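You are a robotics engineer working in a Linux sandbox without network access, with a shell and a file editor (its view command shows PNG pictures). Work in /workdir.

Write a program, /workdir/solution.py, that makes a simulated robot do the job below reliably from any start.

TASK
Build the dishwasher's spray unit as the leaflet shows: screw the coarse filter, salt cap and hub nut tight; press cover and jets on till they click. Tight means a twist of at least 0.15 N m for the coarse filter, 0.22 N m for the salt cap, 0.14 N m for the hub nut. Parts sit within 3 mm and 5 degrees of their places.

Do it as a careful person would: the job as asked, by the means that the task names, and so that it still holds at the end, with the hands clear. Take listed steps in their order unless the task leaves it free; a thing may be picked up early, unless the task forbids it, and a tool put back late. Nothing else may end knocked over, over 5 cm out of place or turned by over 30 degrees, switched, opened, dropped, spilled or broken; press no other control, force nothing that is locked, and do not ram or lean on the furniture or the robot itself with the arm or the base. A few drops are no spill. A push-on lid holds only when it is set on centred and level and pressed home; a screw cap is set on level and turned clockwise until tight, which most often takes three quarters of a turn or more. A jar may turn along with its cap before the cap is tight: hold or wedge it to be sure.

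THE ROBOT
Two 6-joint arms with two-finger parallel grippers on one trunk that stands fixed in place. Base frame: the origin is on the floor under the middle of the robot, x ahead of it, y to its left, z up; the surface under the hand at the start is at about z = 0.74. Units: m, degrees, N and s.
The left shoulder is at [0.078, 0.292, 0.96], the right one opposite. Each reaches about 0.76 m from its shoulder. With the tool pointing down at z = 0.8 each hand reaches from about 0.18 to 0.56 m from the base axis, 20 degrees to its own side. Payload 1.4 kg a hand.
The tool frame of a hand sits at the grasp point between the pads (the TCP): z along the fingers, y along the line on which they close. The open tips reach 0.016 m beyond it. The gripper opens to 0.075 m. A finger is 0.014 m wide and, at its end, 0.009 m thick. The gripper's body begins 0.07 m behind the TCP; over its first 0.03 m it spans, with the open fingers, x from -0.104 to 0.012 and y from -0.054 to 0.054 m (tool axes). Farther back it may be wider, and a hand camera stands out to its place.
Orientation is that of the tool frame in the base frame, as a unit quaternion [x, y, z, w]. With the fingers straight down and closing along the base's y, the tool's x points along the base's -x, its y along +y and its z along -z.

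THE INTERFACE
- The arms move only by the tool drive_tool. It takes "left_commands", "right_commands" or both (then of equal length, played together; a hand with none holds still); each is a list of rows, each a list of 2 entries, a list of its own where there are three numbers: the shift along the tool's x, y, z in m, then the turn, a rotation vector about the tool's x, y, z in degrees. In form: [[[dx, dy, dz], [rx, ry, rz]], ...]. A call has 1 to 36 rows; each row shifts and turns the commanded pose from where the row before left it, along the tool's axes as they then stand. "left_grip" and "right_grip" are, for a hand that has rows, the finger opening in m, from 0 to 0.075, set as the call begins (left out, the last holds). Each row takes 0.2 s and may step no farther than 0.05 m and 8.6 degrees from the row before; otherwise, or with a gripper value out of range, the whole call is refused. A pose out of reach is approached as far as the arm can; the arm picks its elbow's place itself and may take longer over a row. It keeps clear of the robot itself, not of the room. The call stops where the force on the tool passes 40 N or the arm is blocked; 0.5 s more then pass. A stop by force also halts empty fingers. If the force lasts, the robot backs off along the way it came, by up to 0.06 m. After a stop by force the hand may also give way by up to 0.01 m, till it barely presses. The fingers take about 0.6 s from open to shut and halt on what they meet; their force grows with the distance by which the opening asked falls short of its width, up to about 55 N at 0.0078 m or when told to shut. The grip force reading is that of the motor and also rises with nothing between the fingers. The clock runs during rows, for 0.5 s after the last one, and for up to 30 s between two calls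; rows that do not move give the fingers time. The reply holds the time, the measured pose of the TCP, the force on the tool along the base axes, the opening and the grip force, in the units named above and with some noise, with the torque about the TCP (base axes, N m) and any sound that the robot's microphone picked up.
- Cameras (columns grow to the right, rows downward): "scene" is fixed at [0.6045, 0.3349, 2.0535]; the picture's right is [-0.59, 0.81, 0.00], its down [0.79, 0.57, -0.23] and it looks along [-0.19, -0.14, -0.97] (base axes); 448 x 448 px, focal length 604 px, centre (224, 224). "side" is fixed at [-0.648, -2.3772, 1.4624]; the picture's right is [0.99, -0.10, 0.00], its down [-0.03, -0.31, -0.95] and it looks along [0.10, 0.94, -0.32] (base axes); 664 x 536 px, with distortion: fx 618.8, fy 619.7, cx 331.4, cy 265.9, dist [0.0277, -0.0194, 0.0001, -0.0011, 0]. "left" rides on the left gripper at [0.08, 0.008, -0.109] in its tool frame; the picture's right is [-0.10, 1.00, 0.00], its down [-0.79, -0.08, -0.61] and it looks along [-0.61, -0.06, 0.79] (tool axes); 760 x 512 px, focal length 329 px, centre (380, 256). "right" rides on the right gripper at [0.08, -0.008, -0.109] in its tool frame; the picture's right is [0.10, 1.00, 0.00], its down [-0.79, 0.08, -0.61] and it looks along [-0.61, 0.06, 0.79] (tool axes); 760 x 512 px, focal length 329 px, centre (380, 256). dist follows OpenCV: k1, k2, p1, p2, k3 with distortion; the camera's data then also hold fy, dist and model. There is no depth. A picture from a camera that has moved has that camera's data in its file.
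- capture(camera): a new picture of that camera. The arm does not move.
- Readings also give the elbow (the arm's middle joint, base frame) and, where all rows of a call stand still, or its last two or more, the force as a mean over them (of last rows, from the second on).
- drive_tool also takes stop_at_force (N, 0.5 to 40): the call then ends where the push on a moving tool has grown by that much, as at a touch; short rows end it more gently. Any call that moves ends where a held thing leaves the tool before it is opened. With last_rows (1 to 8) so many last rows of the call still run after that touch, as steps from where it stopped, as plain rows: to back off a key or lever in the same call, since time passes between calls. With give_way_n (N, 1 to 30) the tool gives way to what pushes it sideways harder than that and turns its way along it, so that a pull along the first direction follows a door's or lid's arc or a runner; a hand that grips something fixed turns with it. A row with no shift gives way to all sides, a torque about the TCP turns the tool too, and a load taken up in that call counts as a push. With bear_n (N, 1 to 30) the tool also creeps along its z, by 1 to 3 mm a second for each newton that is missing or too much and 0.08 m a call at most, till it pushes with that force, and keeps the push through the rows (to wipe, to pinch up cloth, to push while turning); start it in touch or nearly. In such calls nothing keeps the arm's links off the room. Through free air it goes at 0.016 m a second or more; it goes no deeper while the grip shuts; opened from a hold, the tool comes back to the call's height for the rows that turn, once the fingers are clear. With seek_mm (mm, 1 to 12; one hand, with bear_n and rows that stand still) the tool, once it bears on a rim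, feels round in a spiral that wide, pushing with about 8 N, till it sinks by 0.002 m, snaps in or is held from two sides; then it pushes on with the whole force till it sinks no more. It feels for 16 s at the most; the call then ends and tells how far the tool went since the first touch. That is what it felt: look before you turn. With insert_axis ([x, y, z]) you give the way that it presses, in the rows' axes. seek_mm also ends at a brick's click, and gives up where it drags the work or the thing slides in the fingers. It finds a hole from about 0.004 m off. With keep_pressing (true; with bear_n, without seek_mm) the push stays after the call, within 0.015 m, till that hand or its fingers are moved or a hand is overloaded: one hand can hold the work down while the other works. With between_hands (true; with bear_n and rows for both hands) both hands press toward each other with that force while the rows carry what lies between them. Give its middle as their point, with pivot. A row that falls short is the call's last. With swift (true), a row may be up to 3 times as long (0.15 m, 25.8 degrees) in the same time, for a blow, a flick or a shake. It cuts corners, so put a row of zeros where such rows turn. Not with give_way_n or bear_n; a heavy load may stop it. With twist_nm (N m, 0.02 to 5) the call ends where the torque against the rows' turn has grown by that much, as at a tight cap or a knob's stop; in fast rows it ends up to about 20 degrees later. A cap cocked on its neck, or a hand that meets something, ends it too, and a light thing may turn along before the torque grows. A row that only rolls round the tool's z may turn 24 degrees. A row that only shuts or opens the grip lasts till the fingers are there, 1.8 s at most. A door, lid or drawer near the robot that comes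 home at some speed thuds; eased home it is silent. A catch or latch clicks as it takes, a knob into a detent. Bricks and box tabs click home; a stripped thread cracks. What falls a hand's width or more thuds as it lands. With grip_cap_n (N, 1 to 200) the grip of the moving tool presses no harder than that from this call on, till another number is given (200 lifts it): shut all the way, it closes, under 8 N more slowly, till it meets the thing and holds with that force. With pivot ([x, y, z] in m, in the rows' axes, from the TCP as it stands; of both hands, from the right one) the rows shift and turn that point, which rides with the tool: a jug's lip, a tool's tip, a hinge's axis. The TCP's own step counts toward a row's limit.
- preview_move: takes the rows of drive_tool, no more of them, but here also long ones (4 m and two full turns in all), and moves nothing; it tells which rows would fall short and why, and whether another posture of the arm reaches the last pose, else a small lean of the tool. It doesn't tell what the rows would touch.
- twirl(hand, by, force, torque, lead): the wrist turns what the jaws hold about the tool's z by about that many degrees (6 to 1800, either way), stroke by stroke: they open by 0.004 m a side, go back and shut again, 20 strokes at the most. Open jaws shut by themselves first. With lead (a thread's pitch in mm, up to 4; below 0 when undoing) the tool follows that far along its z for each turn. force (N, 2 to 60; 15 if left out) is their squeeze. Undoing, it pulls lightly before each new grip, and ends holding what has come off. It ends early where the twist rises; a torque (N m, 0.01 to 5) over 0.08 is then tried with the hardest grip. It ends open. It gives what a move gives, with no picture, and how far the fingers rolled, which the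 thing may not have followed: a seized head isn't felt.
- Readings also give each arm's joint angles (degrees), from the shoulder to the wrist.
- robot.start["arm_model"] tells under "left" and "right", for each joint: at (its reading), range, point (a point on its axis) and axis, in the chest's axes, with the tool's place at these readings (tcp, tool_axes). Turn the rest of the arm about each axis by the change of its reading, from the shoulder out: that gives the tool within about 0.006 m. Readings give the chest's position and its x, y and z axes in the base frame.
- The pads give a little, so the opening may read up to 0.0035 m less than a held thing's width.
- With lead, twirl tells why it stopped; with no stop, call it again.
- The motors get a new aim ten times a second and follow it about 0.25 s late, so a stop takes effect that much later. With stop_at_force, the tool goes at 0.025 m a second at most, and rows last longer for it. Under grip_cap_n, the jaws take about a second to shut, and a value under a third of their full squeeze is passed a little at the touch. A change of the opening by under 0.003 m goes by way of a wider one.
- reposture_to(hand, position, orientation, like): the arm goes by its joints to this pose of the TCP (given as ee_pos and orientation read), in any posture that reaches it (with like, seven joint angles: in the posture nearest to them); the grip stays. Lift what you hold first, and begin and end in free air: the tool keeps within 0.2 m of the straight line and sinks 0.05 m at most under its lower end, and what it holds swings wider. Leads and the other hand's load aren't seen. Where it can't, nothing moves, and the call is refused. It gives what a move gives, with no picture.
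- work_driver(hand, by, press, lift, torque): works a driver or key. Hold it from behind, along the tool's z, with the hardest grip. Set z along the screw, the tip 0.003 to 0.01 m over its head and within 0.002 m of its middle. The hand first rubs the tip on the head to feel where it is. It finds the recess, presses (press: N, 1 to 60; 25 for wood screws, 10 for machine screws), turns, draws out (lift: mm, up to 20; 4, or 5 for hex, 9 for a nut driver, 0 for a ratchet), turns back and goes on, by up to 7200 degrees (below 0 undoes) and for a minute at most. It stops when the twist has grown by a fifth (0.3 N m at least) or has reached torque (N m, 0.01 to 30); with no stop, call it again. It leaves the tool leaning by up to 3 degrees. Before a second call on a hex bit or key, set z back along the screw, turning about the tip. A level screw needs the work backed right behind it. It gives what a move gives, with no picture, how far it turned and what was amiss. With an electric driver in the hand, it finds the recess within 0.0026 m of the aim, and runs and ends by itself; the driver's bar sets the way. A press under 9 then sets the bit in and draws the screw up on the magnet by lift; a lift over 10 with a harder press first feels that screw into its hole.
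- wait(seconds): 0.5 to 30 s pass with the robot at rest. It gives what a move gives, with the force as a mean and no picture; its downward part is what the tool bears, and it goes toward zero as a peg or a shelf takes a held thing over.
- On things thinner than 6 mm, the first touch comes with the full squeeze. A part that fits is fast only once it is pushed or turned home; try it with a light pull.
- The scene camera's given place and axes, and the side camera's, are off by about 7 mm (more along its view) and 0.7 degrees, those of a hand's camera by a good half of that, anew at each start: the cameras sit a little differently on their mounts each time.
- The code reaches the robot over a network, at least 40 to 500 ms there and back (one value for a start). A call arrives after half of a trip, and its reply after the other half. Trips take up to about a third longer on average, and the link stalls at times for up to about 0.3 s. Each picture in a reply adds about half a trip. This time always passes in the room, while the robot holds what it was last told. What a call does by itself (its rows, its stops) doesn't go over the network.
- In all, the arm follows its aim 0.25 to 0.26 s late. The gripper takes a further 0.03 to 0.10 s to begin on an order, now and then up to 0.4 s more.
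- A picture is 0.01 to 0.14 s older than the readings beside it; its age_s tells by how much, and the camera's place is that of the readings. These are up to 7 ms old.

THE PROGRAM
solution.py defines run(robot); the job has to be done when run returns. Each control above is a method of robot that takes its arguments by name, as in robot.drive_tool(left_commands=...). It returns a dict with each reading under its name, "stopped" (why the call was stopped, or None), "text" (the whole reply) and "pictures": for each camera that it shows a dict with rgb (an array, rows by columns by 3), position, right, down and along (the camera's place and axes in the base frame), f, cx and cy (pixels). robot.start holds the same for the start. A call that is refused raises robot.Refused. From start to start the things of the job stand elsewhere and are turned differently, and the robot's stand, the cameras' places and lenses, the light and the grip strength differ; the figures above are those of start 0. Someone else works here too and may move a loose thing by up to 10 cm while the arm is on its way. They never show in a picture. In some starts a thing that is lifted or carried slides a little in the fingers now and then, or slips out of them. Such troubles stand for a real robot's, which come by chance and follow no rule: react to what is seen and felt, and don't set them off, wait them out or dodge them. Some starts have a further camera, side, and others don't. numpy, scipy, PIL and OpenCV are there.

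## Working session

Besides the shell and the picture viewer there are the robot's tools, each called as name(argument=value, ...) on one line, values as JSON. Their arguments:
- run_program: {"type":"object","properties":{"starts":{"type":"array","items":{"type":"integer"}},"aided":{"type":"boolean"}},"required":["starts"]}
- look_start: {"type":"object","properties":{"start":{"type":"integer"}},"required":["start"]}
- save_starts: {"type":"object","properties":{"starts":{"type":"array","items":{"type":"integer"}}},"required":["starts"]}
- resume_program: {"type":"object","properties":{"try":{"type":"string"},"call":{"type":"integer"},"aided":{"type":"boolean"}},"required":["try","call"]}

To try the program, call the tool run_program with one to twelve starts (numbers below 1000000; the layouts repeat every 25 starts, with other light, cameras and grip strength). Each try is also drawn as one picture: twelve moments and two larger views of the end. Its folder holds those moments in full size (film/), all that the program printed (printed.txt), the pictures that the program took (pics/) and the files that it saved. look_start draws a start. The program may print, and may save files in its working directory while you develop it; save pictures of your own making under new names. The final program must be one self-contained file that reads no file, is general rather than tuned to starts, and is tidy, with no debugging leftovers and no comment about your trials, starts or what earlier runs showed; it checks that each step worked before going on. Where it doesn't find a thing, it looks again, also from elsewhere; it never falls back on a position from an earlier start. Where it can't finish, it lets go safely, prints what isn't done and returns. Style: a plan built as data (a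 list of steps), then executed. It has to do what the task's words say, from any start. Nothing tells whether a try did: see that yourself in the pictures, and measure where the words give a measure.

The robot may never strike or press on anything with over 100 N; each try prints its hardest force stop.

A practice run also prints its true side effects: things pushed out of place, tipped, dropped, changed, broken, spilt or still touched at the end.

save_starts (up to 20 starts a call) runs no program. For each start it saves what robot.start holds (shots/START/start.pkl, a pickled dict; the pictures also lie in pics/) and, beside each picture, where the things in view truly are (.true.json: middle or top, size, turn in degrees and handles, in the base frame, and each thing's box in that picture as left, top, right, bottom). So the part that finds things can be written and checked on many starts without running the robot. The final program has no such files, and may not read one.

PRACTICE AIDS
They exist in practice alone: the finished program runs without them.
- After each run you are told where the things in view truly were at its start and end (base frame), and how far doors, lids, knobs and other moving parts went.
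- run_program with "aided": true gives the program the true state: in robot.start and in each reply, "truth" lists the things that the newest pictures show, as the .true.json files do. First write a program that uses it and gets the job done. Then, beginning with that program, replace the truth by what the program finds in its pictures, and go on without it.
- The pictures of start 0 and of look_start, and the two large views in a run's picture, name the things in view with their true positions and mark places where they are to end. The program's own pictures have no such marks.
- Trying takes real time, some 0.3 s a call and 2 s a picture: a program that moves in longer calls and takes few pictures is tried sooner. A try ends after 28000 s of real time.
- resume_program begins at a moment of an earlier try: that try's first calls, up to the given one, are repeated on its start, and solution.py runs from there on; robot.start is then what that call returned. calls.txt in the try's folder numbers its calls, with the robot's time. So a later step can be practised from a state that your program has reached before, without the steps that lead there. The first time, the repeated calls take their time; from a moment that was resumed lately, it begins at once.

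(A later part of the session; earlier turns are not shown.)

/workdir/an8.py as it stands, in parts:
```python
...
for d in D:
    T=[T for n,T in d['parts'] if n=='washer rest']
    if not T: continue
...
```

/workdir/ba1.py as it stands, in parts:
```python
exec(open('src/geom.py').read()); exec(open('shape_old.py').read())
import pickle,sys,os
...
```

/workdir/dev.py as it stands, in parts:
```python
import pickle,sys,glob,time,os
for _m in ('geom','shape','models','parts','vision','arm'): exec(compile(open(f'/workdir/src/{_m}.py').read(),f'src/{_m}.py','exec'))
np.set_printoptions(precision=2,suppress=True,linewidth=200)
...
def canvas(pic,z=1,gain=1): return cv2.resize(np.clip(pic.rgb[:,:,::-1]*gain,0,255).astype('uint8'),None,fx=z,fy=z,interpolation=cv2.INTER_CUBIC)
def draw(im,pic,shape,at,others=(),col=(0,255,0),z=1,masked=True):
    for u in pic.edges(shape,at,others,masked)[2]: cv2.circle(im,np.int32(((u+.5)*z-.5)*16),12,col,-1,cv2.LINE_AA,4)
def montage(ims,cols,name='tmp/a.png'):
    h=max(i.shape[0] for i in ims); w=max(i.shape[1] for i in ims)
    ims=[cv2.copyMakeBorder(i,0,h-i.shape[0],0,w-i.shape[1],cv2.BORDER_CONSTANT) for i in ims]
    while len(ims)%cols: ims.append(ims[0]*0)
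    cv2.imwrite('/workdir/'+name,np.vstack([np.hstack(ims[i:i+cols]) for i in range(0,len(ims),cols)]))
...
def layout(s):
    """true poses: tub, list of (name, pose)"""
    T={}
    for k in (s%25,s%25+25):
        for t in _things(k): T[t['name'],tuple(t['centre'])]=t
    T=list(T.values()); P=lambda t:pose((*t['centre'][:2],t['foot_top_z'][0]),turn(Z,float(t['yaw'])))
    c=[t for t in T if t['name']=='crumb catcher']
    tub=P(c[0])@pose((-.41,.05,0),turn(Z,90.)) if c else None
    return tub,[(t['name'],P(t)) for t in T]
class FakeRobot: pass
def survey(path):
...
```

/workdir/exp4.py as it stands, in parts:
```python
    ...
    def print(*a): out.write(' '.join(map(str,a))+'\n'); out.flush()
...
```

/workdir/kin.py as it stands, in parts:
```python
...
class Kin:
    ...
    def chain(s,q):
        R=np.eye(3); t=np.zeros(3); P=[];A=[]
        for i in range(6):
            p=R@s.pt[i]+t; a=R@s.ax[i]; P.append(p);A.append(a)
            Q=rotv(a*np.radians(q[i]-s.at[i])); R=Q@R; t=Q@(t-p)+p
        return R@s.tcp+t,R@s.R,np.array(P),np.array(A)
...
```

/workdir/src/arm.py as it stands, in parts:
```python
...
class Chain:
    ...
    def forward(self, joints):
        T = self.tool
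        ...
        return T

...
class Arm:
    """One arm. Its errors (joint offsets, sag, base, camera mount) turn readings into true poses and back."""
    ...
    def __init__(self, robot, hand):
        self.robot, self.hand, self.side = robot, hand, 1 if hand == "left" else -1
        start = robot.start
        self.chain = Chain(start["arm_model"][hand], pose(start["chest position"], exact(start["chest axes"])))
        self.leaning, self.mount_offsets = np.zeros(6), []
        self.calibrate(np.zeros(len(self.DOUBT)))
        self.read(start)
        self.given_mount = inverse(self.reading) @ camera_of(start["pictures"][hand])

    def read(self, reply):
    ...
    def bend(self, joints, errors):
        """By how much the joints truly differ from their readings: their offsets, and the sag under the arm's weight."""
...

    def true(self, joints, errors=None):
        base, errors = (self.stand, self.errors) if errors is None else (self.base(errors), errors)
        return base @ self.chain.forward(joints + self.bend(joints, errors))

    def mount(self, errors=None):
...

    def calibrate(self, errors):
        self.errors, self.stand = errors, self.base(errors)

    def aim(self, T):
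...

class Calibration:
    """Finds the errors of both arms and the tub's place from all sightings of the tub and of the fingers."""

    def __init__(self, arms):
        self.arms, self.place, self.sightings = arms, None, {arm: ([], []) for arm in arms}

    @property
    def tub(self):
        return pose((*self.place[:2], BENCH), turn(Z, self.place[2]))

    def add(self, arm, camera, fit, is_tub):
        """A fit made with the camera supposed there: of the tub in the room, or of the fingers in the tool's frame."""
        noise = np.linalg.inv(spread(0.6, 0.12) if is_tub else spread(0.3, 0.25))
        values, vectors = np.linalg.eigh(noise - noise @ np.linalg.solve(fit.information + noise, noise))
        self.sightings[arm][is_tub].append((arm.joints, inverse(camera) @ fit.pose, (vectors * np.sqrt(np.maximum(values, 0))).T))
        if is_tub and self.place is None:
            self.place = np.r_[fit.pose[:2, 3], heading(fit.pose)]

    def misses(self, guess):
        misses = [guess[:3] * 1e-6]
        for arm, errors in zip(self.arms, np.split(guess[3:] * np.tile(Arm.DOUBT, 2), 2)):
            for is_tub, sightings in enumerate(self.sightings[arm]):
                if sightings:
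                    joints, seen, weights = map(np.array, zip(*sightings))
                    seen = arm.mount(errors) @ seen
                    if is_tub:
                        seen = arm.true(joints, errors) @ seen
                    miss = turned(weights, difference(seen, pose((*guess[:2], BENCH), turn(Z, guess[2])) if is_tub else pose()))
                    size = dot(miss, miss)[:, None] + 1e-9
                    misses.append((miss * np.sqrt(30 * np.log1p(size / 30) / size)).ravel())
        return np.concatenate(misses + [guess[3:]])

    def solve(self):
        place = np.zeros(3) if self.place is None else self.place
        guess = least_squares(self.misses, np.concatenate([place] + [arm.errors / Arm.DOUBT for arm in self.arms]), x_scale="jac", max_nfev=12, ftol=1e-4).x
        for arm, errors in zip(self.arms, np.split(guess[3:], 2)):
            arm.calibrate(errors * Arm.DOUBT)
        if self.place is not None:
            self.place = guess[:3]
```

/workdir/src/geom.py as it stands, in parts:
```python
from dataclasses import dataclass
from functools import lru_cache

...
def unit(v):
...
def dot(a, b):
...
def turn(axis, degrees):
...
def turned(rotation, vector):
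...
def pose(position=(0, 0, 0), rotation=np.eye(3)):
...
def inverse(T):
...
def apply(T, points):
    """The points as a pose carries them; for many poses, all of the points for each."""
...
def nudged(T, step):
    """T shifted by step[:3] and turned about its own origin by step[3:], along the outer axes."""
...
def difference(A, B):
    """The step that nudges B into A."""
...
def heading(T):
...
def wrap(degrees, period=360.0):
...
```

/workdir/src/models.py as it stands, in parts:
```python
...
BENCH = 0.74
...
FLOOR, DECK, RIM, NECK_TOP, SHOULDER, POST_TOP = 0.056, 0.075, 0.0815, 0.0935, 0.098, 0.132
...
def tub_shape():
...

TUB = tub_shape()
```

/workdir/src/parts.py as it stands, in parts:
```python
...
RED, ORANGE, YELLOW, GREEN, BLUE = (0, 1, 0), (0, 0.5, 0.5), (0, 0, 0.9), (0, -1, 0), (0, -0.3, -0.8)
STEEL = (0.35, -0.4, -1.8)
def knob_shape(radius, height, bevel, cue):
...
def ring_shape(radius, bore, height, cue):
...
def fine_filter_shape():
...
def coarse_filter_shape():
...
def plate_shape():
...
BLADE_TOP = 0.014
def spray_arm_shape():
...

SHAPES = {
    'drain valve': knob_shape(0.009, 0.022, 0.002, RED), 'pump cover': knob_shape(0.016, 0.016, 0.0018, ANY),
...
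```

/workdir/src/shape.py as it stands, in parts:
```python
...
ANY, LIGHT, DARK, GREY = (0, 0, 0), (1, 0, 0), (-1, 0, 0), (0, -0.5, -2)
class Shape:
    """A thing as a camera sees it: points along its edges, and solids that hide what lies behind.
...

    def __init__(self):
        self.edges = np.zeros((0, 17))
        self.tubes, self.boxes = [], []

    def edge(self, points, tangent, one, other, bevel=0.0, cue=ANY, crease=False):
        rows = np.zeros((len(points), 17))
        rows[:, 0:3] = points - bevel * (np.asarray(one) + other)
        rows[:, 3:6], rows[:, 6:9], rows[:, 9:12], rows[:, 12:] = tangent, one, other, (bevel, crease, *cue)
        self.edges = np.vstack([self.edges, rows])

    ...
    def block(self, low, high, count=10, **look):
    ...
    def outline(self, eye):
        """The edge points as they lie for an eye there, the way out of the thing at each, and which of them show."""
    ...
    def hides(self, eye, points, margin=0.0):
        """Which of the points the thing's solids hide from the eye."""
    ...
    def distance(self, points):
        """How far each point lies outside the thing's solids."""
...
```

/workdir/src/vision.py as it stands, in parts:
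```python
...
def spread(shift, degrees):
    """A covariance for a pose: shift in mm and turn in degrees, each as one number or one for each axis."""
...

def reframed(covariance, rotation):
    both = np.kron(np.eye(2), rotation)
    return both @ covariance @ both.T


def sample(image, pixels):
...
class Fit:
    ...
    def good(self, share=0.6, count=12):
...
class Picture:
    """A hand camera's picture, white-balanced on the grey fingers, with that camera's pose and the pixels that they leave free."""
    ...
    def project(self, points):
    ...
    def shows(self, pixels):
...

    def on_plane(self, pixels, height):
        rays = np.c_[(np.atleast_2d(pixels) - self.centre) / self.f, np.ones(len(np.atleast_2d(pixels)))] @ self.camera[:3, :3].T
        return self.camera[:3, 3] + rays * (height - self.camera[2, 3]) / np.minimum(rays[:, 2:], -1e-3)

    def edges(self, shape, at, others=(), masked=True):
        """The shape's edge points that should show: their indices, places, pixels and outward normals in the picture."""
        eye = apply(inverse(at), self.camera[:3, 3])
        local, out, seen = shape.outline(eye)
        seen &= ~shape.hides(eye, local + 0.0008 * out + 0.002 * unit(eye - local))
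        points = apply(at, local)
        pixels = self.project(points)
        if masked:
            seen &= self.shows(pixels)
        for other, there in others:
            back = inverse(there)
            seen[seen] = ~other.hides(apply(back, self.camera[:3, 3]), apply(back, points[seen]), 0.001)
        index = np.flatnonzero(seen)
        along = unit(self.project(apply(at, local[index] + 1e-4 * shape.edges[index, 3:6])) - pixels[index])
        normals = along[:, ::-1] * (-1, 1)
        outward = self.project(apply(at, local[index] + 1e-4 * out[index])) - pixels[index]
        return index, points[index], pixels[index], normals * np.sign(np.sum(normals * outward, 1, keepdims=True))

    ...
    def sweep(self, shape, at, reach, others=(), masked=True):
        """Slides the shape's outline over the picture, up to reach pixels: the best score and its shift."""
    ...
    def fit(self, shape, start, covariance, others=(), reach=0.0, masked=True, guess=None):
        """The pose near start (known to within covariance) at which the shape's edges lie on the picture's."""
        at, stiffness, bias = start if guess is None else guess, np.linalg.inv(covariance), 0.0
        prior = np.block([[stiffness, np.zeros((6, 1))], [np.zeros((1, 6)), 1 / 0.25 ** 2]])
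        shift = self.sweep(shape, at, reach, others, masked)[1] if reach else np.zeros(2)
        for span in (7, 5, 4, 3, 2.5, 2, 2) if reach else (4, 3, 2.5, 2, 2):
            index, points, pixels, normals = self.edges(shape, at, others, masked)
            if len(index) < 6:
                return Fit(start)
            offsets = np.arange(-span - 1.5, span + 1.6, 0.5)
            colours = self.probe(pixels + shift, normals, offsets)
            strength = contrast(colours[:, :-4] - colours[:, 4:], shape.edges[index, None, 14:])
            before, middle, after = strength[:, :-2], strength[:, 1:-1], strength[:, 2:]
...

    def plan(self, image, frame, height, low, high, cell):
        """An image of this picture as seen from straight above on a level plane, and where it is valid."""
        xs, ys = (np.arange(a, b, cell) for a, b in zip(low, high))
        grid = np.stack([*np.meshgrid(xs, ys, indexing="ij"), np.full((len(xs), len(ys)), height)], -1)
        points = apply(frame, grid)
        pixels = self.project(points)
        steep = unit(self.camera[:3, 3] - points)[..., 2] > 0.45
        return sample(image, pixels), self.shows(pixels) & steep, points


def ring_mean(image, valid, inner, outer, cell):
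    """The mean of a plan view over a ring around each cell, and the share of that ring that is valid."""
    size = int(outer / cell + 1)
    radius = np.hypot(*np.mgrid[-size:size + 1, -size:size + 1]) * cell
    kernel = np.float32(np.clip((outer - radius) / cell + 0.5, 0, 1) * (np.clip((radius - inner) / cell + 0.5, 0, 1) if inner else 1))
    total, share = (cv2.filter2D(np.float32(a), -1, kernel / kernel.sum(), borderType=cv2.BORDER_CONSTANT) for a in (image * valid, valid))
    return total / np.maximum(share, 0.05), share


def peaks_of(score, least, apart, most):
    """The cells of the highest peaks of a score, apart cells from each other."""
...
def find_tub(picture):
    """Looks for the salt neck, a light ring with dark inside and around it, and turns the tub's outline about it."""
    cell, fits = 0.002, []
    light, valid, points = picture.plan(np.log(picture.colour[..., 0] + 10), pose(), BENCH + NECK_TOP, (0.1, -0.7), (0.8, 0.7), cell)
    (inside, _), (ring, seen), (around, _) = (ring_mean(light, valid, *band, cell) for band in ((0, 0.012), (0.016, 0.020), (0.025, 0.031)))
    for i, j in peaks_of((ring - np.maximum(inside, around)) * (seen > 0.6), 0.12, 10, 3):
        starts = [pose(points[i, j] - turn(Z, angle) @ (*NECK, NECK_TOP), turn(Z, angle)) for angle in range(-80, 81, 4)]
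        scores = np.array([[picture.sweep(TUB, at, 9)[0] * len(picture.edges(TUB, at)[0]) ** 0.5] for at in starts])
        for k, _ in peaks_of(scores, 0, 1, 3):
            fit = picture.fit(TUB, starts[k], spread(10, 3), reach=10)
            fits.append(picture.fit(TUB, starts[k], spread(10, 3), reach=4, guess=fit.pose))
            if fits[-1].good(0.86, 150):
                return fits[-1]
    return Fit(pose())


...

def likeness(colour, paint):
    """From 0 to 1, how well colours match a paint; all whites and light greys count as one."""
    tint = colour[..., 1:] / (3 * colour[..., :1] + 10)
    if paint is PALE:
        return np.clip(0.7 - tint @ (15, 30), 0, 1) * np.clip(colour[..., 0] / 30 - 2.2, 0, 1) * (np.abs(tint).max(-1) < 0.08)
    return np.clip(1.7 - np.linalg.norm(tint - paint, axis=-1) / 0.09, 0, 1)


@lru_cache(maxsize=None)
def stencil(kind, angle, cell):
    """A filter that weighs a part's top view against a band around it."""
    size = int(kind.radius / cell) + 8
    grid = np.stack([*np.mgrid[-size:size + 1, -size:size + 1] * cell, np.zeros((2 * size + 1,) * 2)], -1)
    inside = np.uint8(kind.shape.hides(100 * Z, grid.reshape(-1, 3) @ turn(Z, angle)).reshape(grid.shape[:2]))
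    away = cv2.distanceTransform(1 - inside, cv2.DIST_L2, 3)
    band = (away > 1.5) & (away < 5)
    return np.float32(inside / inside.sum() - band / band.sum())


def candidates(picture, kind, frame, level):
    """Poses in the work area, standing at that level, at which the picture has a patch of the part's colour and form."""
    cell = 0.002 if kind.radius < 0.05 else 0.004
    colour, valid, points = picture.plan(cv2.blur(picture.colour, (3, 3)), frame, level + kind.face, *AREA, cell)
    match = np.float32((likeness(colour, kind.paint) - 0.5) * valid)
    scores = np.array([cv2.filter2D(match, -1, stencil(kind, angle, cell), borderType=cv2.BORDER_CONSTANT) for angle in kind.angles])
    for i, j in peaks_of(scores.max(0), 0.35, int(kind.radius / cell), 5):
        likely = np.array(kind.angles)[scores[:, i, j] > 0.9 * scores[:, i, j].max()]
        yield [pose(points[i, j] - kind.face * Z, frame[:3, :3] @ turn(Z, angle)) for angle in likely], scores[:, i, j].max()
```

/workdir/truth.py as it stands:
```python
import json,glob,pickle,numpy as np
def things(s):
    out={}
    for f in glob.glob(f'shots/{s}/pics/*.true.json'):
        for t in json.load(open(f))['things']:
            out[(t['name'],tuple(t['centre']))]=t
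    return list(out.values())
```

```bash
cd /workdir && mkdir -p old && cp -r src old/src1 && cp dev.py old/dev1.py && python3 - <<'E'
s=open('src/parts.py').read()
s=s[:s.index('SHAPES = {')]
s+='''REST_TOP = 0.014


def rest_shape():
    shape = Shape()
    shape.block((-0.062, -0.032, 0), (0.062, 0.032, 0.004), count=24, cue=STEEL)
    shape.boxes.append(np.array([(-0.059, -0.009, 0), (0.059, 0.009, REST_TOP)]))
    return shape


@dataclass(frozen=True)
class Grip:
    """The fingers close on this width, over a point of the part and with their tips at a height above its foot."""
    width: float
    height: float
    yaws: tuple = ()  # of the tool against the part; none if any will do
    xy: tuple = (0, 0)


@dataclass(frozen=True)
class Kind:
    name: str
    shape: Shape
    paint: tuple      # red against green, yellow against blue, and the tolerance, as shares of the brightness
    face: float       # the height of what is seen from above
    grips: tuple      # the first one mounts the part; the others only fetch it
    period: int = 0   # the turn after which the part looks the same; 0 if it is round

    @cached_property
    def radius(self):
        return np.hypot(*self.shape.outline(100 * Z)[0][:, :2].T).max()

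    @cached_property
    def spheres(self):
        """Rows of centre and radius that roughly fill the part."""
        step = min(0.008, self.radius / 2)
        across = np.arange(-int(self.radius / step), int(self.radius / step) + 1)[::1 if self.radius < 0.02 else 2] * step
        grid = np.stack(np.meshgrid(across, across, np.arange(step, 0.07, 2 * step)), -1).reshape(-1, 3)
        grid = grid[self.shape.distance(grid) < step * 0.9]
        return np.c_[grid, np.full(len(grid), step)]


WHITE_PAINT, STEEL_PAINT, ORANGE_PAINT, BLUE_PAINT = (-0.004, -0.009, 0.07), (-0.012, -0.026, 0.036), (0.22, 0.24, 0.1), (-0.10, -0.26, 0.1)
ACROSS = (0, 180)
KINDS = {kind.name: kind for kind in (
    Kind("mesh plate", plate_shape(), STEEL_PAINT, 0.003, (Grip(0.013, 0.006, ACROSS, (0.011, -0.037)),), 360),
    Kind("spray arm", spray_arm_shape(), STEEL_PAINT, BLADE_TOP, (Grip(0.046, 0.004, ACROSS),), 180),
    Kind("washer rest", rest_shape(), (-0.038, -0.003, 0.036), 0.004, (), 180),
    Kind("fine filter", fine_filter_shape(), BLUE_PAINT, 0.066, (Grip(0.056, 0.053),)),
    Kind("coarse filter", coarse_filter_shape(), STEEL_PAINT, 0.046, (Grip(0.012, 0.0475, ACROSS), Grip(0.056, 0.034)), 180),
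    Kind("salt cap", knob_shape(0.026, 0.020, 0.002, GREEN), (-0.26, 0.03, 0.1), 0.020, (Grip(0.052, 0.005),)),
    Kind("salt seal", ring_shape(0.026, 0.021, 0.005, ORANGE), ORANGE_PAINT, 0.005, (Grip(0.052, 0.0005),)),
    Kind("bearing washer", ring_shape(0.017, 0.010, 0.006, YELLOW), (0.065, 0.28, 0.09), 0.006, (Grip(0.034, 0.0005),)),
    Kind("hub nut", knob_shape(0.0165, 0.018, 0.002, BLUE), BLUE_PAINT, 0.018, (Grip(0.033, 0.004),)),
    Kind("pump cover", knob_shape(0.016, 0.016, 0.0018, ANY), WHITE_PAINT, 0.016, (Grip(0.032, 0.004),)),
    Kind("drain valve", knob_shape(0.009, 0.022, 0.002, RED), (0.37, 0.21, 0.08), 0.022, (Grip(0.018, 0.013),)),
    Kind("orange jet", knob_shape(0.008, 0.016, 0.0018, ORANGE), ORANGE_PAINT, 0.016, (Grip(0.016, 0.004),)),
    Kind("white jet", knob_shape(0.008, 0.013, 0.0015, ANY), WHITE_PAINT, 0.013, (Grip(0.016, 0.003),)))}
'''
open('src/parts.py','w').write(s)

s=open('src/geom.py').read()
s=s.replace("import lru_cache","import cached_property, lru_cache")
open('src/geom.py','w').write(s)

s=open('src/vision.py').read()
a=s.index('    def plan(self'); b=s.index('def ring_mean')
s=s[:a]+'''    def plan(self, height, low, high, cell, others=()):
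        """This picture's colours as seen from straight above on a level plane, where they are valid, and their places."""
        xs, ys = (np.arange(a, b, cell) for a, b in zip(low, high))
        points = np.stack([*np.meshgrid(xs, ys, indexing="ij"), np.full((len(xs), len(ys)), height)], -1)
        pixels = self.project(points)
        valid = self.shows(pixels) & (unit(self.camera[:3, 3] - points)[..., 2] > 0.45)
        valid[valid] = ~self.hidden(points[valid], others)
        return sample(cv2.blur(self.colour, (2, 2)), pixels + 0.5), valid, points


'''+s[b:]
a=s.index('    def on_plane'); b=s.index('    def edges')
s=s[:a]+'''    def hidden(self, points, others):
        """Which points lie behind other things, given as pairs of shape and pose."""
        hidden = np.zeros(len(points), bool)
        for shape, at in others:
            back = inverse(at)
            hidden |= shape.hides(apply(back, self.camera[:3, 3]), apply(back, points), 0.001)
        return hidden

    def screens(self, shape, at, others):
        """Those of the other things that may stand between the camera and this one."""
        def cone(shape, at):
            ray = apply(at, shape.middle) - self.camera[:3, 3]
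            return unit(ray), np.arcsin(min(1, shape.size / np.linalg.norm(ray)))
        ray, half = cone(shape, at)
        return [other for other in others if np.arccos(min(1, cone(*other)[0] @ ray)) < half + cone(*other)[1] + 0.05]

'''+s[b:]
s=s.replace('''        for other, there in others:
            back = inverse(there)
            seen[seen] = ~other.hides(apply(back, self.camera[:3, 3]), apply(back, points[seen]), 0.001)
''','''        seen[seen] = ~self.hidden(points[seen], others)
''')
s=s.replace('''        shift = self.sweep(shape, at, reach, others, masked)[1] if reach''','''        others = self.screens(shape, at, others)
        shift = self.sweep(shape, at, reach, others, masked)[1] if reach''')
s=s.replace('''    light, valid, points = picture.plan(np.log(picture.colour[..., 0] + 10), pose(), BENCH + NECK_TOP, (0.1, -0.7), (0.8, 0.7), cell)
''','''    colour, valid, points = picture.plan(NECK_TOP, (-0.3, -0.7), (0.4, 0.7), cell)
    light = np.log(colour[..., 0] + 10)
''')
s=s[:s.index('def likeness')]
s+='''def likeness(colour, paint):
    """From 0 to 1, how well the colours of a plan view match a paint. White must also outshine its surroundings."""
    light = colour[..., 0]
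    match = np.clip(1.6 - np.linalg.norm(colour[..., 1:] / (3 * light[..., None] + 10) - paint[:2], axis=-1) / paint[2], 0, 1)
    if paint is WHITE_PAINT:
        match *= np.clip(5 * light / (cv2.medianBlur(np.uint8(np.minimum(light, 255)), 35) + 1.0) - 5.1, 0, 1)
    return match


@lru_cache(maxsize=None)
def stencil(kind, angle, cell):
    """A filter that weighs a part's top view against a band around it."""
    size = int(kind.radius / cell) + 6
    grid = np.stack([*np.mgrid[-size:size + 1, -size:size + 1] * cell, np.zeros((2 * size + 1,) * 2)], -1)
    inside = np.uint8(kind.shape.hides(100 * Z, grid.reshape(-1, 3) @ turn(Z, angle)).reshape(grid.shape[:2]))
    away = cv2.distanceTransform(1 - inside, cv2.DIST_L2, 3)
    band = (away > 1.5) & (away < 5)
    return np.float32(inside / inside.sum() - band / band.sum())


def candidates(picture, kind, level, area, others):
    """The poses within an area, standing at that level, at which the picture has a patch of a part's colour and form."""
    cell = 0.002 if kind.radius < 0.05 else 0.004
    colour, valid, points = picture.plan(level + kind.face, *area, cell, others)
    match = np.float32((likeness(colour, kind.paint) - 0.5) * valid)
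    angles = np.arange(0, kind.period or 1, 5 if kind.radius > 0.12 else 10)
    scores = np.array([cv2.filter2D(match, -1, stencil(kind, angle, cell), borderType=cv2.BORDER_CONSTANT) for angle in angles])
    for i, j in peaks_of(scores.max(0), 0.33, int(kind.radius / cell), 4):
        starts = [pose(points[i, j] - kind.face * Z, turn(Z, angle)) for angle in angles[scores[:, i, j] > 0.9 * scores[:, i, j].max()]]
        near = picture.screens(kind.shape, starts[0], others)
        yield max(starts, key=lambda at: picture.sweep(kind.shape, at, 4, near)[0]) if kind.period else starts[0]
'''
s=s.replace('''def reframed(covariance, rotation):
    both = np.kron(np.eye(2), rotation)
    return both @ covariance @ both.T
''','''def reframed(covariance, rotation):
    both = np.kron(np.eye(2), rotation)
    return both @ covariance @ both.T
''')
open('src/vision.py','w').write(s)

s=open('src/shape.py').read()
s=s.replace('''    def edge(self, points''','''    @cached_property
    def middle(self):
        return (self.edges[:, :3].min(0) + self.edges[:, :3].max(0)) / 2

    @cached_property
    def size(self):
        return np.linalg.norm(self.edges[:, :3] - self.middle, axis=1).max() + 0.005

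    def edge(self, points''',1)
s=s.replace('''    def __init__(self):
        self.edges = np.zeros((0, 17))
        self.tubes, self.boxes = [], []
''','''    def __init__(self, boxes=(), tubes=()):
        self.edges = np.zeros((0, 17))
        self.boxes, self.tubes = [np.array(box) for box in boxes], list(tubes)
''')
open('src/shape.py','w').write(s)

s=open('src/models.py').read()
s=s.replace('''TUB = tub_shape()''','''def hand_spheres(width):
    """Rows of centre and radius that fill the fingers, the gripper's body, the camera and the wrist."""
    finger = [(x, r, z, r) for z, r, xs in (
        (9.5, 4.5, (-8, -2.5, 2.5)), (2, 4.5, (-14, -6, 2.5)), (-7, 5, (-21, -10, 2)),
        (-17, 6, (-29, -14, 1)), (-29, 8, (-38, -20, -1)), (-44, 11, (-62, -42, -23, -4))) for x in xs]
    finger = np.array(finger) + (0, 500 * width, 0, 0)
    body = [(x, y, -74, 17) for x in np.linspace(-91, -1, 5) for y in np.linspace(-41, 41, 4)]
    behind = [(80, 0, -112, 26), (40, 0, -125, 24), (-44, 0, -135, 64), (-44, 0, -195, 60), (-44, 0, -255, 60)]
    return np.vstack([finger, finger * (1, -1, 1, 1), body, behind]) / 1000


TUB = tub_shape()
# What else stands around the tub: its feet and hose, the wall, the next kit, and the leaflet, which leans away.
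FIXTURES = Shape(
    boxes=[((-0.101, -0.102, 0), (0.101, -0.074, 0.007)), ((-0.101, 0.114, 0), (0.101, 0.142, 0.007)),
           ((0.07, 0.035, 0), (0.100, 0.065, 0.045)), ((-1, 0.415, 0), (1, 1, 1)), ((0.008, -0.495, 0), (0.108, -0.425, 0.08)),
           ((-0.2, -0.9, 0), (0.3, -0.475, 0.08)), ((0.125, -0.5, 0), (0.225, -0.43, 0.02))],
    tubes=[(-0.05, -0.41, 0, 0.021, 0, 0.05)])
LEAFLET = Shape(boxes=[((0, -0.22, -0.05), (0.3, 0.27, 0.33))]), pose((0.280, 0, 0), turn(Y, 34.0))
AREA = (-0.19, -0.46), (0.30, 0.40)
# The robot's trunk in its base frame: a slab, a mast and the feet of both arms.
TRUNK = Shape(boxes=[((-0.08, -0.43, 0.795), (0.168, 0.43, 0.865))], tubes=[(x, y, 0, 0.055, 0.86, 1.2) for x, y in ((0, 0), (0.06, 0.3), (0.06, -0.3))])''')
open('src/models.py','w').write(s)

s=open('src/arm.py').read()
s=s.replace('''    def true(self, joints, errors=None):
        base, errors = (self.stand, self.errors) if errors is None else (self.base(errors), errors)
        return base @ self.chain.forward(joints + self.bend(joints, errors))
''','''    def bent(self, joints, errors):
        return self.chain.forward(joints + self.bend(joints, errors))

    def true(self, joints):
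        """Where the tool is at these readings, in the tub's frame."""
        return self.stand @ self.bent(joints, self.errors)
''')
s=s.replace('''    def calibrate(self, errors):
        self.errors, self.stand = errors, self.base(errors)
''','''    def calibrate(self, errors, tub):
        self.errors, self.stand = errors, inverse(tub) @ self.base(errors)
''')
s=s.replace("        self.calibrate(np.zeros(len(self.DOUBT)))\n","        self.calibrate(np.zeros(len(self.DOUBT)), pose())\n")
s=s[:s.index('class Calibration')]+'''class Calibration:
    """Finds the errors of both arms and the tub's place from all sightings of the tub and of the fingers."""

    def __init__(self, arms):
        self.arms, self.place, self.sightings = arms, np.array([0.4, 0, 0]), {arm: ([], []) for arm in arms}
        for arm in arms:
            arm.calibrate(arm.errors, self.tub)

    @staticmethod
    def on_bench(place):
        return pose((*place[:2], BENCH), turn(Z, place[2]))

    @property
    def tub(self):
        return self.on_bench(self.place)

    def seen(self, arm, is_tub):
        return len(self.sightings[arm][is_tub])

    def add(self, arm, camera, fit, is_tub):
        """A fit made with the camera supposed there: of the tub in the room, or of the fingers in the tool's frame."""
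        noise = np.linalg.inv(spread(0.6, 0.12) if is_tub else spread(0.3, 0.25))
        values, vectors = np.linalg.eigh(noise - noise @ np.linalg.solve(fit.information + noise, noise))
        if is_tub and not any(self.seen(other, True) for other in self.arms):
            self.place = np.r_[(self.tub @ fit.pose)[:2, 3], heading(self.tub @ fit.pose)]
        self.sightings[arm][is_tub].append((arm.joints, inverse(camera) @ fit.pose, (vectors * np.sqrt(np.maximum(values, 0))).T))

    def misses(self, guess):
        misses = [(guess[:3] - self.place) * 1e-3]
        for arm, errors in zip(self.arms, np.split(guess[3:] * np.tile(Arm.DOUBT, 2), 2)):
            for is_tub, sightings in enumerate(self.sightings[arm]):
                if sightings:
                    joints, seen, weights = map(np.array, zip(*sightings))
                    seen = arm.mount(errors) @ seen
                    if is_tub:
                        seen = inverse(self.on_bench(guess)) @ arm.base(errors) @ arm.bent(joints, errors) @ seen
                    miss = turned(weights, difference(seen, pose()))
                    size = dot(miss, miss)[:, None] + 1e-9
                    misses.append((miss * np.sqrt(30 * np.log1p(size / 30) / size)).ravel())
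        return np.concatenate(misses + [guess[3:]])

    def solve(self):
        guess = np.concatenate([self.place] + [arm.errors / Arm.DOUBT for arm in self.arms])
        guess = least_squares(self.misses, guess, x_scale="jac", max_nfev=12, ftol=1e-4).x
        self.place = guess[:3]
        for arm, errors in zip(self.arms, np.split(guess[3:], 2)):
            arm.calibrate(errors * Arm.DOUBT, self.tub)
'''
open('src/arm.py','w').write(s)
E
cat > src/world.py <<'E'


# ---------------------------------------------------------------- what stands where

@dataclass(eq=False)
class Part:
    kind: Kind
    pose: np.ndarray = None   # in the tub's frame; None while it is not known
    loose: bool = True        # False once it is in a hand or mounted


class Scene:
    """The parts' places as the pictures so far have shown them."""

    def __init__(self):
        self.parts = [Part(kind) for kind in KINDS.values() for _ in range(2 if "jet" in kind.name else 1)]
        self.rest = self.named("washer rest")[0]

    def named(self, name):
        return [part for part in self.parts if part.kind.name == name]

    def things(self, *but):
        return [(part.kind.shape, part.pose) for part in self.parts if part.pose is not None and part not in but]

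    def level(self, kind, at):
        """The height at which a part would stand there: on the bench, or for a ring on the rest's bar."""
        if kind.face < 0.007 and kind.radius < 0.03 and self.rest.pose is not None:
            return REST_TOP * np.all(np.abs(apply(inverse(self.rest.pose), at[:3, 3])[:2]) < (0.062, 0.012))
        return 0.0

    def recognise(self, picture, part, at):
        """The part's pose if the picture shows it at about that one, False if it shows that it is not there, else None."""
        kind, others = part.kind, picture.screens(part.kind.shape, at, [(TUB, pose())] + self.things(part))
        whole = len(picture.edges(kind.shape, at, masked=False)[0])
        if len(picture.edges(kind.shape, at, others)[0]) < 0.55 * whole or unit(picture.camera[:3, 3] - at[:3, 3])[2] < 0.5:
            return None
        doubt = spread((8, 8, 0), (0, 0, 8 * bool(kind.period)))
        fit = picture.fit(kind.shape, at, doubt, others, reach=9)
        if kind.period:
            fit = picture.fit(kind.shape, at, doubt, others, reach=3, guess=fit.pose)
        if fit.good(0.64, 0.45 * whole) and painted(picture, kind, fit.pose, others) > 0.5:
            return fit.pose
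        return False if fit.share < 0.5 and len(picture.edges(kind.shape, at, others)[0]) > 0.8 * whole else None

    def free(self, part, at):
        """Whether the part could stand there without being inside something else."""
        core = apply(at, part.kind.spheres[:, :3])
        return all(shape.distance(apply(inverse(there), core)).min() > 0
                   for shape, there in [(TUB, pose()), (FIXTURES, pose()), LEAFLET] + self.things(part))

    def update(self, picture):
        """Follows the loose parts that a picture shows and searches it for missing ones. Returns those it saw."""
        seen = []
        for part in self.parts:
            if part.loose and part.pose is not None:
                found = self.recognise(picture, part, part.pose)
                if found is not None:
                    part.pose = None if found is False else found
                    seen += [part] * (found is not False)
        for part in self.parts:
            if part.loose and part.pose is None:
                part.pose = self.search(picture, part)
                seen += [part] * (part.pose is not None)
        return seen

    def search(self, picture, part):
        level = self.level(part.kind, self.rest.pose) if self.rest.pose is not None else 0.0
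        for height in sorted({level, 0.0}, reverse=True):
            for at in candidates(picture, part.kind, height, AREA, [(TUB, pose())]):
                if self.level(part.kind, at) == height and self.free(part, at):
                    found = self.recognise(picture, part, at)
                    if found is not None and found is not False:
                        return found
        return None
E
cat >> src/vision.py <<'E'


def painted(picture, kind, at, others):
    """The share of a part's visible top that has its colour."""
    reach = np.ones(2) * max(kind.radius, 0.036)
    colour, valid, points = picture.plan(at[2, 3] + kind.face, at[:2, 3] - reach, at[:2, 3] + reach, 0.002, others)
    valid[valid] = kind.shape.hides(100 * Z, apply(inverse(at), points[valid]) * (1, 1, 0), -0.001)
    return likeness(colour, kind.paint)[valid].sum() / (valid.sum() + 1)
E
python3 - <<'E'
s=open('/workdir/dev.py').read()
s=s.replace("('geom','shape','models','parts','vision','arm')","open('/workdir/src/ORDER').read().split()")
s=s[:s.index('class FakeRobot')]
s=s.replace("    T=list(T.values());","    T=list(T.values()); T=[t for i,t in enumerate(T) if not any(u['name']==t['name'] and np.linalg.norm(np.subtract(u['centre'],t['centre']))<.005 for u in T[:i])]\n   ")
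s=s.replace("import pickle,sys,glob,time,os\n","import os; os.environ['OMP_NUM_THREADS']=os.environ['OPENBLAS_NUM_THREADS']='1'\nimport pickle,sys,glob,time\n")
s+="cv2.setNumThreads(1)\n"
open('/workdir/dev.py','w').write(s)
E
echo geom shape models parts vision arm world > src/ORDER
cat > an5.py <<'E'
from dev import *
D=pickle.load(open('tmp/views.pkl','rb')); k0=int(sys.argv[1])
for d in D[k0::2]:
    S=Scene(); B=inverse(d['tub']); true=[(n,B@T) for n,T in d['parts']]; t=time.process_time(); ev=[]; cnt={p:0 for p in S.parts}
    def right(p): return any(n==p.kind.name and np.linalg.norm(T[:2,3]-p.pose[:2,3])<.008 and (not p.kind.period or abs(wrap(heading(T)-heading(p.pose),p.kind.period))<6) for n,T in true)
    for vi,(h,shot,C,M,tag) in enumerate(d['views']):
        if vi<2: continue
        before={p:p.pose for p in S.parts}; seen=S.update(Picture(shot,B@C,M,.075))
        for p in S.parts:
            cnt[p]+=p in seen
            if before[p] is not None and (p.pose is None or np.linalg.norm(p.pose[:2,3]-before[p][:2,3])>.01): ev.append(f'v{vi} lost {p.kind.name}')
            if p in seen and not right(p) and any(n==p.kind.name for n,T in true): ev.append(f'v{vi} FALSE {p.kind.name} {np.round(p.pose[:2,3]*1000)}')
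    print(d['s'],'%.0fs'%(time.process_time()-t),'missing',[p.kind.name for p in S.parts if p.pose is None],'min',min(cnt.values()),ev,flush=True)
E
time (python3 an5.py 0 & python3 an5.py 1; wait)
```

```text
0 16s missing [] min 1 []
2 22s missing [] min 1 ['v2 FALSE bearing washer [  88. -337.]', 'v5 lost bearing washer', 'v5 FALSE bearing washer [  98. -329.]', 'v9 FALSE pump cover [  6. 179.]', 'v11 FALSE washer rest [ 103. -277.]']
3 16s missing ['mesh plate'] min 0 ['v2 FALSE bearing washer [  69. -245.]']
5 16s missing [] min 2 []
7 20s missing ['mesh plate'] min 0 ['v6 FALSE washer rest [  72. -243.]', 'v7 lost pump cover', 'v7 FALSE pump cover [145. -91.]', 'v7 lost drain valve', 'v7 FALSE drain valve [ 149. -177.]', 'v7 lost orange jet', 'v7 FALSE orange jet [ 158. -236.]', 'v8 lost fine filter', 'v11 FALSE washer rest [  77. -241.]', 'v11 lost drain valve', 'v11 lost orange jet', 'v16 lost pump cover']
8 18s missing ['spray arm'] min 0 ['v8 FALSE white jet [232. 383.]']
11 16s missing [] min 3 []
10 22s missing ['orange jet'] min 2 ['v6 FALSE white jet [ 162. -302.]', 'v7 FALSE pump cover [194. 146.]', 'v7 lost orange jet', 'v8 FALSE white jet [201. 376.]', 'v9 lost pump cover', 'v9 FALSE white jet [203. 377.]', 'v10 lost white jet', 'v16 lost orange jet']
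12 16s missing ['mesh plate'] min 0 ['v2 FALSE bearing washer [  77. -294.]', 'v3 lost bearing washer', 'v3 FALSE bearing washer [  84. -286.]']
15 18s missing ['mesh plate', 'spray arm'] min 0 ['v3 FALSE white jet [249.  85.]', 'v4 FALSE white jet [248.  81.]']
16 17s missing [] min 2 []
20 25s missing [] min 2 []
22 15s missing [] min 1 ['v2 FALSE washer rest [ 119. -236.]', 'v2 FALSE white jet [  36. -227.]', 'v3 FALSE white jet [183. 383.]', 'v4 FALSE white jet [  36. -226.]', 'v7 FALSE white jet [  36. -227.]', 'v9 FALSE white jet [  36. -226.]', 'v10 FALSE white jet [  35. -228.]', 'v12 FALSE white jet [175. 385.]']
23 16s missing ['mesh plate'] min 0 ['v3 FALSE white jet [ 27. 267.]', 'v7 FALSE white jet [ 32. 268.]', 'v16 FALSE white jet [ 31. 265.]']src/shape.py:75: RuntimeWarning: divide by zero encountered in divide
  sine = np.clip(bevel / np.linalg.norm(across, axis=1, keepdims=True), 0, 0.99)
src/shape.py:75: RuntimeWarning: divide by zero encountered in divide
  sine = np.clip(bevel / np.linalg.norm(across, axis=1, keepdims=True), 0, 0.99)

real	2m16.173s
user	4m10.745s
sys	0m4.419s
```

```bash
cd /workdir && sed -i 's|bevel / np.linalg.norm(across, axis=1, keepdims=True), 0, 0.99|bevel / (np.linalg.norm(across, axis=1, keepdims=True) + 1e-9), 0, 0.99|' src/shape.py && cat > an6.py <<'E'
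from dev import *
D={d['s']:d for d in pickle.load(open('tmp/views.pkl','rb'))}; ims=[]
def P(s,v): d=D[s]; h,shot,C,M,tag=d['views'][v]; return Picture(shot,inverse(d['tub'])@C,M,.075)
for s,v,n,xy in((2,9,'pump cover',(6,179)),(7,7,'pump cover',(145,-91)),(8,8,'white jet',(232,383)),(10,6,'white jet',(162,-302)),(10,7,'pump cover',(194,146)),(10,9,'white jet',(203,377)),(15,3,'white jet',(249,85)),(22,3,'white jet',(183,383)),(22,4,'white jet',(36,-226)),(23,7,'white jet',(32,268))):
    p=P(s,v); T=pose((xy[0]/1000,xy[1]/1000,0)); z=3; im=canvas(p,z); draw(im,p,KINDS[n].shape,T,z=z,col=(255,0,255)); m=np.int32(p.project(T[:3,3])*z); ims.append(im[max(0,m[1]-150):m[1]+150,max(0,m[0]-150):m[0]+150])
montage(ims,5)
for s,n in((3,'mesh plate'),(7,'mesh plate'),(8,'spray arm'),(12,'mesh plate'),(15,'mesh plate'),(15,'spray arm'),(23,'mesh plate')):
    d=D[s]; T=[inverse(d['tub'])@T for m,T in d['parts'] if m==n][0]; S=Scene(); part=S.named(n)[0]; K=part.kind; o=[(TUB,pose())]
    print(s,n,T[:2,3],'free',[round(sh.distance(apply(inverse(th),apply(T,K.spheres[:,:3]))).min(),3) for sh,th in[(TUB,pose()),(FIXTURES,pose()),LEAFLET]],end=' ')
    for v in range(2,len(d['views'])):
        p=P(s,v); r=S.recognise(p,part,T)
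        if len(p.edges(K.shape,T,o)[0])>.55*len(p.edges(K.shape,T,(),False)[0]):
            print(f'v{v}',r is not None and r is not False,'%.2f'%painted(p,K,T,o),[int(np.linalg.norm(c[:2,3]-T[:2,3])*1000) for c in candidates(p,K,0,AREA,o)],end=' | ')
    print()
E
python3 an6.py | sed 's/np.float64//g'; cat runs/010_start7/notes.txt
```

```text
3 mesh plate [-0.    0.25] free [(-0.006), (0.002), (0.149)] v3 True 0.99 [3] | v5 True 0.97 [2] | v7 True 0.99 [3] | 
7 mesh plate [-0.02  0.24] free [(-0.008), (0.001), (0.204)] v3 True 0.99 [1] | v5 True 0.99 [1] | v8 False 0.92 [41] | v9 True 0.99 [1] | v17 True 0.99 [1] | 
8 spray arm [0.22 0.24] free [(0.118), (0.032), (0.042)] v3 True 0.99 [42, 369] | v4 True 1.00 [50] | v6 True 1.00 [38] | v8 True 1.00 [42, 227] | v9 True 0.99 [3, 175] | v10 True 0.99 [3] | v11 False 0.90 [381] | v12 False 1.00 [] | v13 False 0.00 [518] | v14 False 0.00 [429] | 
12 mesh plate [0.01 0.23] free [(-0.008), (0.001), (0.136)] v3 True 0.97 [1] | v5 True 0.96 [1] | v8 True 0.98 [1] | v9 True 0.99 [5] | 
15 mesh plate [-0.02  0.25] free [(-0.008), (0.001), (0.207)] v3 True 0.99 [3] | v5 True 0.99 [3] | v8 True 0.99 [3] | v9 True 0.99 [1] | 
15 spray arm [0.19 0.21] free [(0.116), (0.062), (0.022)] v8 True 1.00 [42, 263] | v9 True 0.98 [2, 166, 344] | v10 True 0.94 [2] | v11 True 1.00 [7] | v12 True 1.00 [5, 340] | v13 False 1.00 [49, 262] | v14 False 0.96 [] | v15 False 1.00 [509, 54, 370] | v16 False 0.00 [354] | 
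23 mesh plate [-0.01  0.26] free [(-0.003), (0.005), (0.185)] v3 True 0.97 [3] | v7 True 0.99 [4] | v8 True 0.99 [1] | v16 True 0.89 [1] | 
start left f0.79 tub 0.99 267 
start right f0.99 tub 0.99 290 [  0.7 -11.1  -6.6  -0.1   1.9  -3.6]
cal left f0.93 tub 0.95 276 [-0.8 -4.1 -2.1  0.1 -1.  -0.1]
cal left f0.80 tub 0.98 319 [ 0.8  0.9 -0.7  0.1 -0.1  0.2]
cal left f0.96 tub 0.98 306 [-1.9 -2.5  0.3  0.   0.1 -0.3]
-0.11,-0.04 cost 9 left f0.82 tub 0.98 321 [-0.4 -1.6  0.7 -0.4  0.1 -0.1]
0.11,-0.04 cost 38 left f1.00 tub 0.86 217 [ 3.7  0.4  0.5  0.2 -0.2  0.1]
0.24,-0.04 cost 51 left f0.96 tub 0.85 110 [13.4 -2.5  4.1 -0.1 -0.5  0.3]
-0.11,0.28 cost 7 left f1.00 tub 0.28 46 [11.4  1.9 19.5 -1.5 -1.1 -2.7]
0.11,0.28 cost 19 left f0.78 tub 0.93 80 [-4.5 -0.9 -6.6  0.6  0.4 -0.1]
0.24,0.28 cost 44 left f0.92 tub 0.00 0 [0. 0. 0. 0. 0. 0.]
cal right f1.00 tub 0.95 317 [ 1.3  1.6  2.2  0.5 -0.3 -0.1]
cal right f0.76 tub 0.90 297 [-1.1 -0.4 -1.5  0.1 -0.  -0.2]
cal right f0.88 tub 1.00 297 [-1.1  1.4  0.1  0.1  0.2  0.1]
-0.11,-0.28 cost 6 right f0.99 tub 0.97 247 [ 1.2 -2.   0.2 -0.1  0.2 -0.2]
0.11,-0.28 cost 31 right f0.96 tub 1.00 205 [ 0.7  0.9 -3.  -0.1 -0.5 -0.2]
0.24,-0.28 cost 51 right f0.97 tub 0.92 65 [-1.5  4.6 -2.1 -0.1  0.2 -0.1]
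-0.11,-0.04 cost 8 right f0.92 tub 0.99 298 [-0.3  0.  -0.1  0.3  0.2  0.1]
[0.39908908 0.09863399 2.14311543] [array([-0.7, -0.2,  0.7,  1.6,  0.9, -1.5,  0.8,  0.2,  0.2, -0.3,  0.7,
        1.3, -2.9,  0.1,  2.2,  0.5, -1. ,  0. , -1. ,  0.3]), array([ 1. , -0.2,  0.1, -0.5,  0.1, -0.1,  0.2,  0. , -0.2,  0.3,  0.6,
       -0.6, -1.5,  0.1, -0.9,  0.3,  0.1,  0.6, -0.4, -0.1])]
```

View /workdir/tmp/a.png

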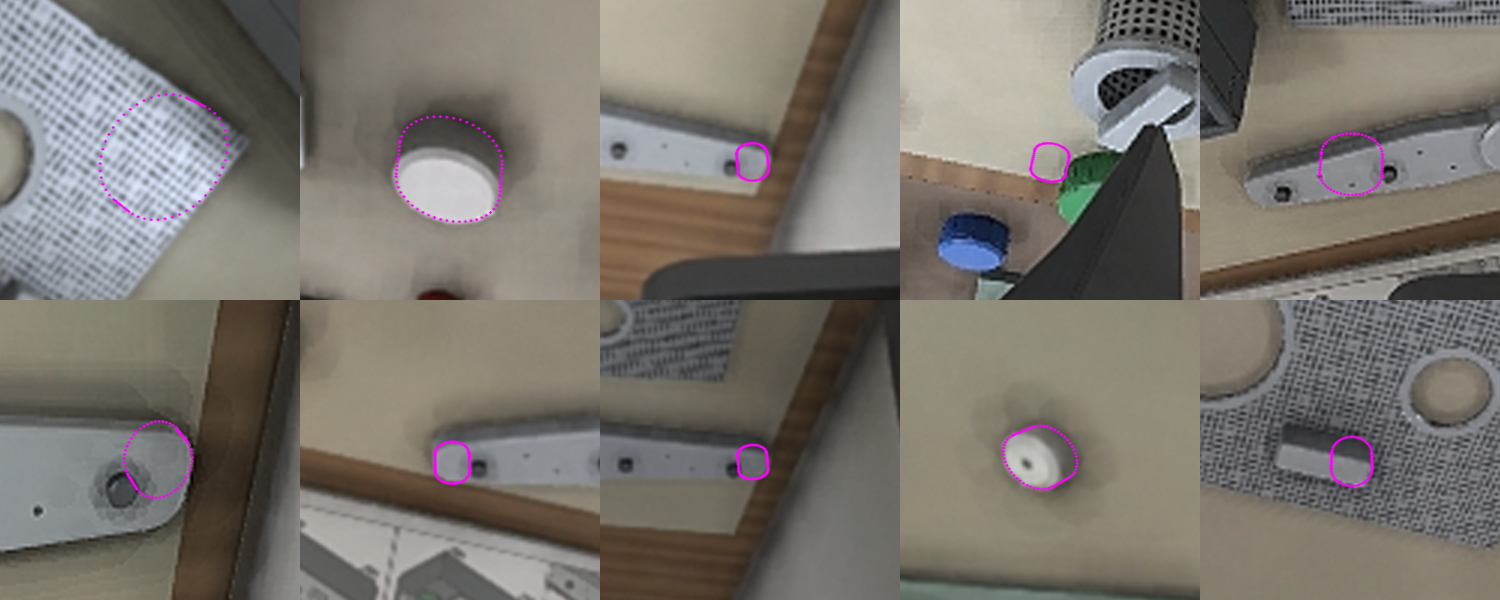

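```bash
cd /workdir && cat > an7.py <<'E'
from dev import *
data=pickle.load(open('tmp/an1.pkl','rb'))
def root(L):
    v,V=np.linalg.eigh(L); return (V*np.sqrt(np.maximum(v,0))).T
E=[]
for d in data:
    obs=[o for o in d['obs'] if o[4]>.75]
    if len(obs)<3: continue
    C0=inverse(d['G'])@d['camera']; W=[]
    for n,T,rel,L,_,_ in obs:
        N=np.linalg.inv(spread((.35,.35,.3),(.1,.1,.1) if n=='tub' else (1,1,1))); W.append(root(N-N@np.linalg.solve(L+N,N)))
    Ts,rels,W=np.array([o[1] for o in obs]),np.array([o[2] for o in obs]),np.array(W)
    r=least_squares(lambda x:np.r_[turned(W,difference(nudged(C0,x)@rels,Ts)).ravel(),x/([.01]*3+[.02]*3)],np.zeros(6),loss='soft_l1',f_scale=2,x_scale='jac')
    e=r.x*([1000]*3+[57.3]*3); E.append(e)
    if d['s']==7 and d['hand']=='left' or np.abs(e[:3]).max()>3.5: print(d['s'],d['i'],d['hand'],np.round(d['joints']),np.round(e,1),len(obs))
print(np.std(E,0),np.median(np.abs(E),0))
E
python3 an7.py; sed -n 1,30p runs/010_start7/calls.txt | cut -c1-170
```

```text
7 0 left [43. 15. 80. 85. 90. 42.] [ 1.  -2.7 -0.8  0.1  0.1  0.1] 6
7 2 left [ 38.  38.  58.  80.  87. -54.] [ 0.6 -1.   0.3  0.2  0.2  0. ] 8
7 3 left [29. 37. 59. 79. 88. 58.] [-1.2 -0.8 -1.2  0.1 -0.  -0.2] 8
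7 4 left [34. 42. 59. 74. 87.  3.] [ 1.   0.3 -0.1  0.2  0.1  0.2] 8
7 5 left [43. 22. 82. 71. 87. 44.] [ 0.9 -1.6 -0.8  0.3  0.1  0.2] 8
7 6 left [ 19.  49.  40.  79.  69. -68.] [-2.  -0.4 -1.2  0.1  0.2 -0. ] 6
7 9 left [  -4.   37.   59.   79.   87. -108.] [ 0.3  3.3 -1.3 -0.4  0.1  0.1] 3
8 13 right [ 16.  41.  55.  74.  73. -59.] [ 2.5  5.1 -0.9 -0.1  0.3  0.2] 6
8 14 right [ 13.  47.  52.  55.  75. -31.] [ 2.6  7.3  1.9 -0.5  0.3  0.3] 3
11 1 right [-38.   4.  92.  83.  91. -38.] [ 4.3 -1.5  1.8 -0.1  0.3  0.1] 7
22 11 right [ -9.  50.  37.  79.  81. -58.] [-2.8 -0.8 -4.   0.2 -0.4  0.2] 3
23 15 right [  3.  47.  45.  64.  84. -11.] [-3.9  3.3 -0.2 -0.2 -0.1 -0.3] 3
[1.1  1.27 0.71 0.14 0.15 0.15] [0.64 0.53 0.41 0.07 0.1  0.12]
1 0.2 s capture
2 2.1 s capture
3 6.1 s drive_tool
4 9.7 s drive_tool
5 9.8 s capture
6 14.8 s drive_tool
7 14.8 s capture
8 18.5 s drive_tool
9 18.6 s capture
10 21.6 s drive_tool
11 21.7 s capture
12 26.5 s drive_tool
13 26.6 s capture
14 28.5 s drive_tool
15 28.6 s capture
16 32.0 s drive_tool
17 32.1 s capture
18 36.5 s drive_tool
19 36.5 s capture
20 41.1 s drive_tool
21 41.2 s capture
22 44.0 s drive_tool
23 48.2 s drive_tool
24 48.2 s capture
25 54.0 s drive_tool
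26 54.0 s capture
27 57.8 s drive_tool
28 57.8 s capture
29 61.3 s drive_tool
30 61.3 s capture
```

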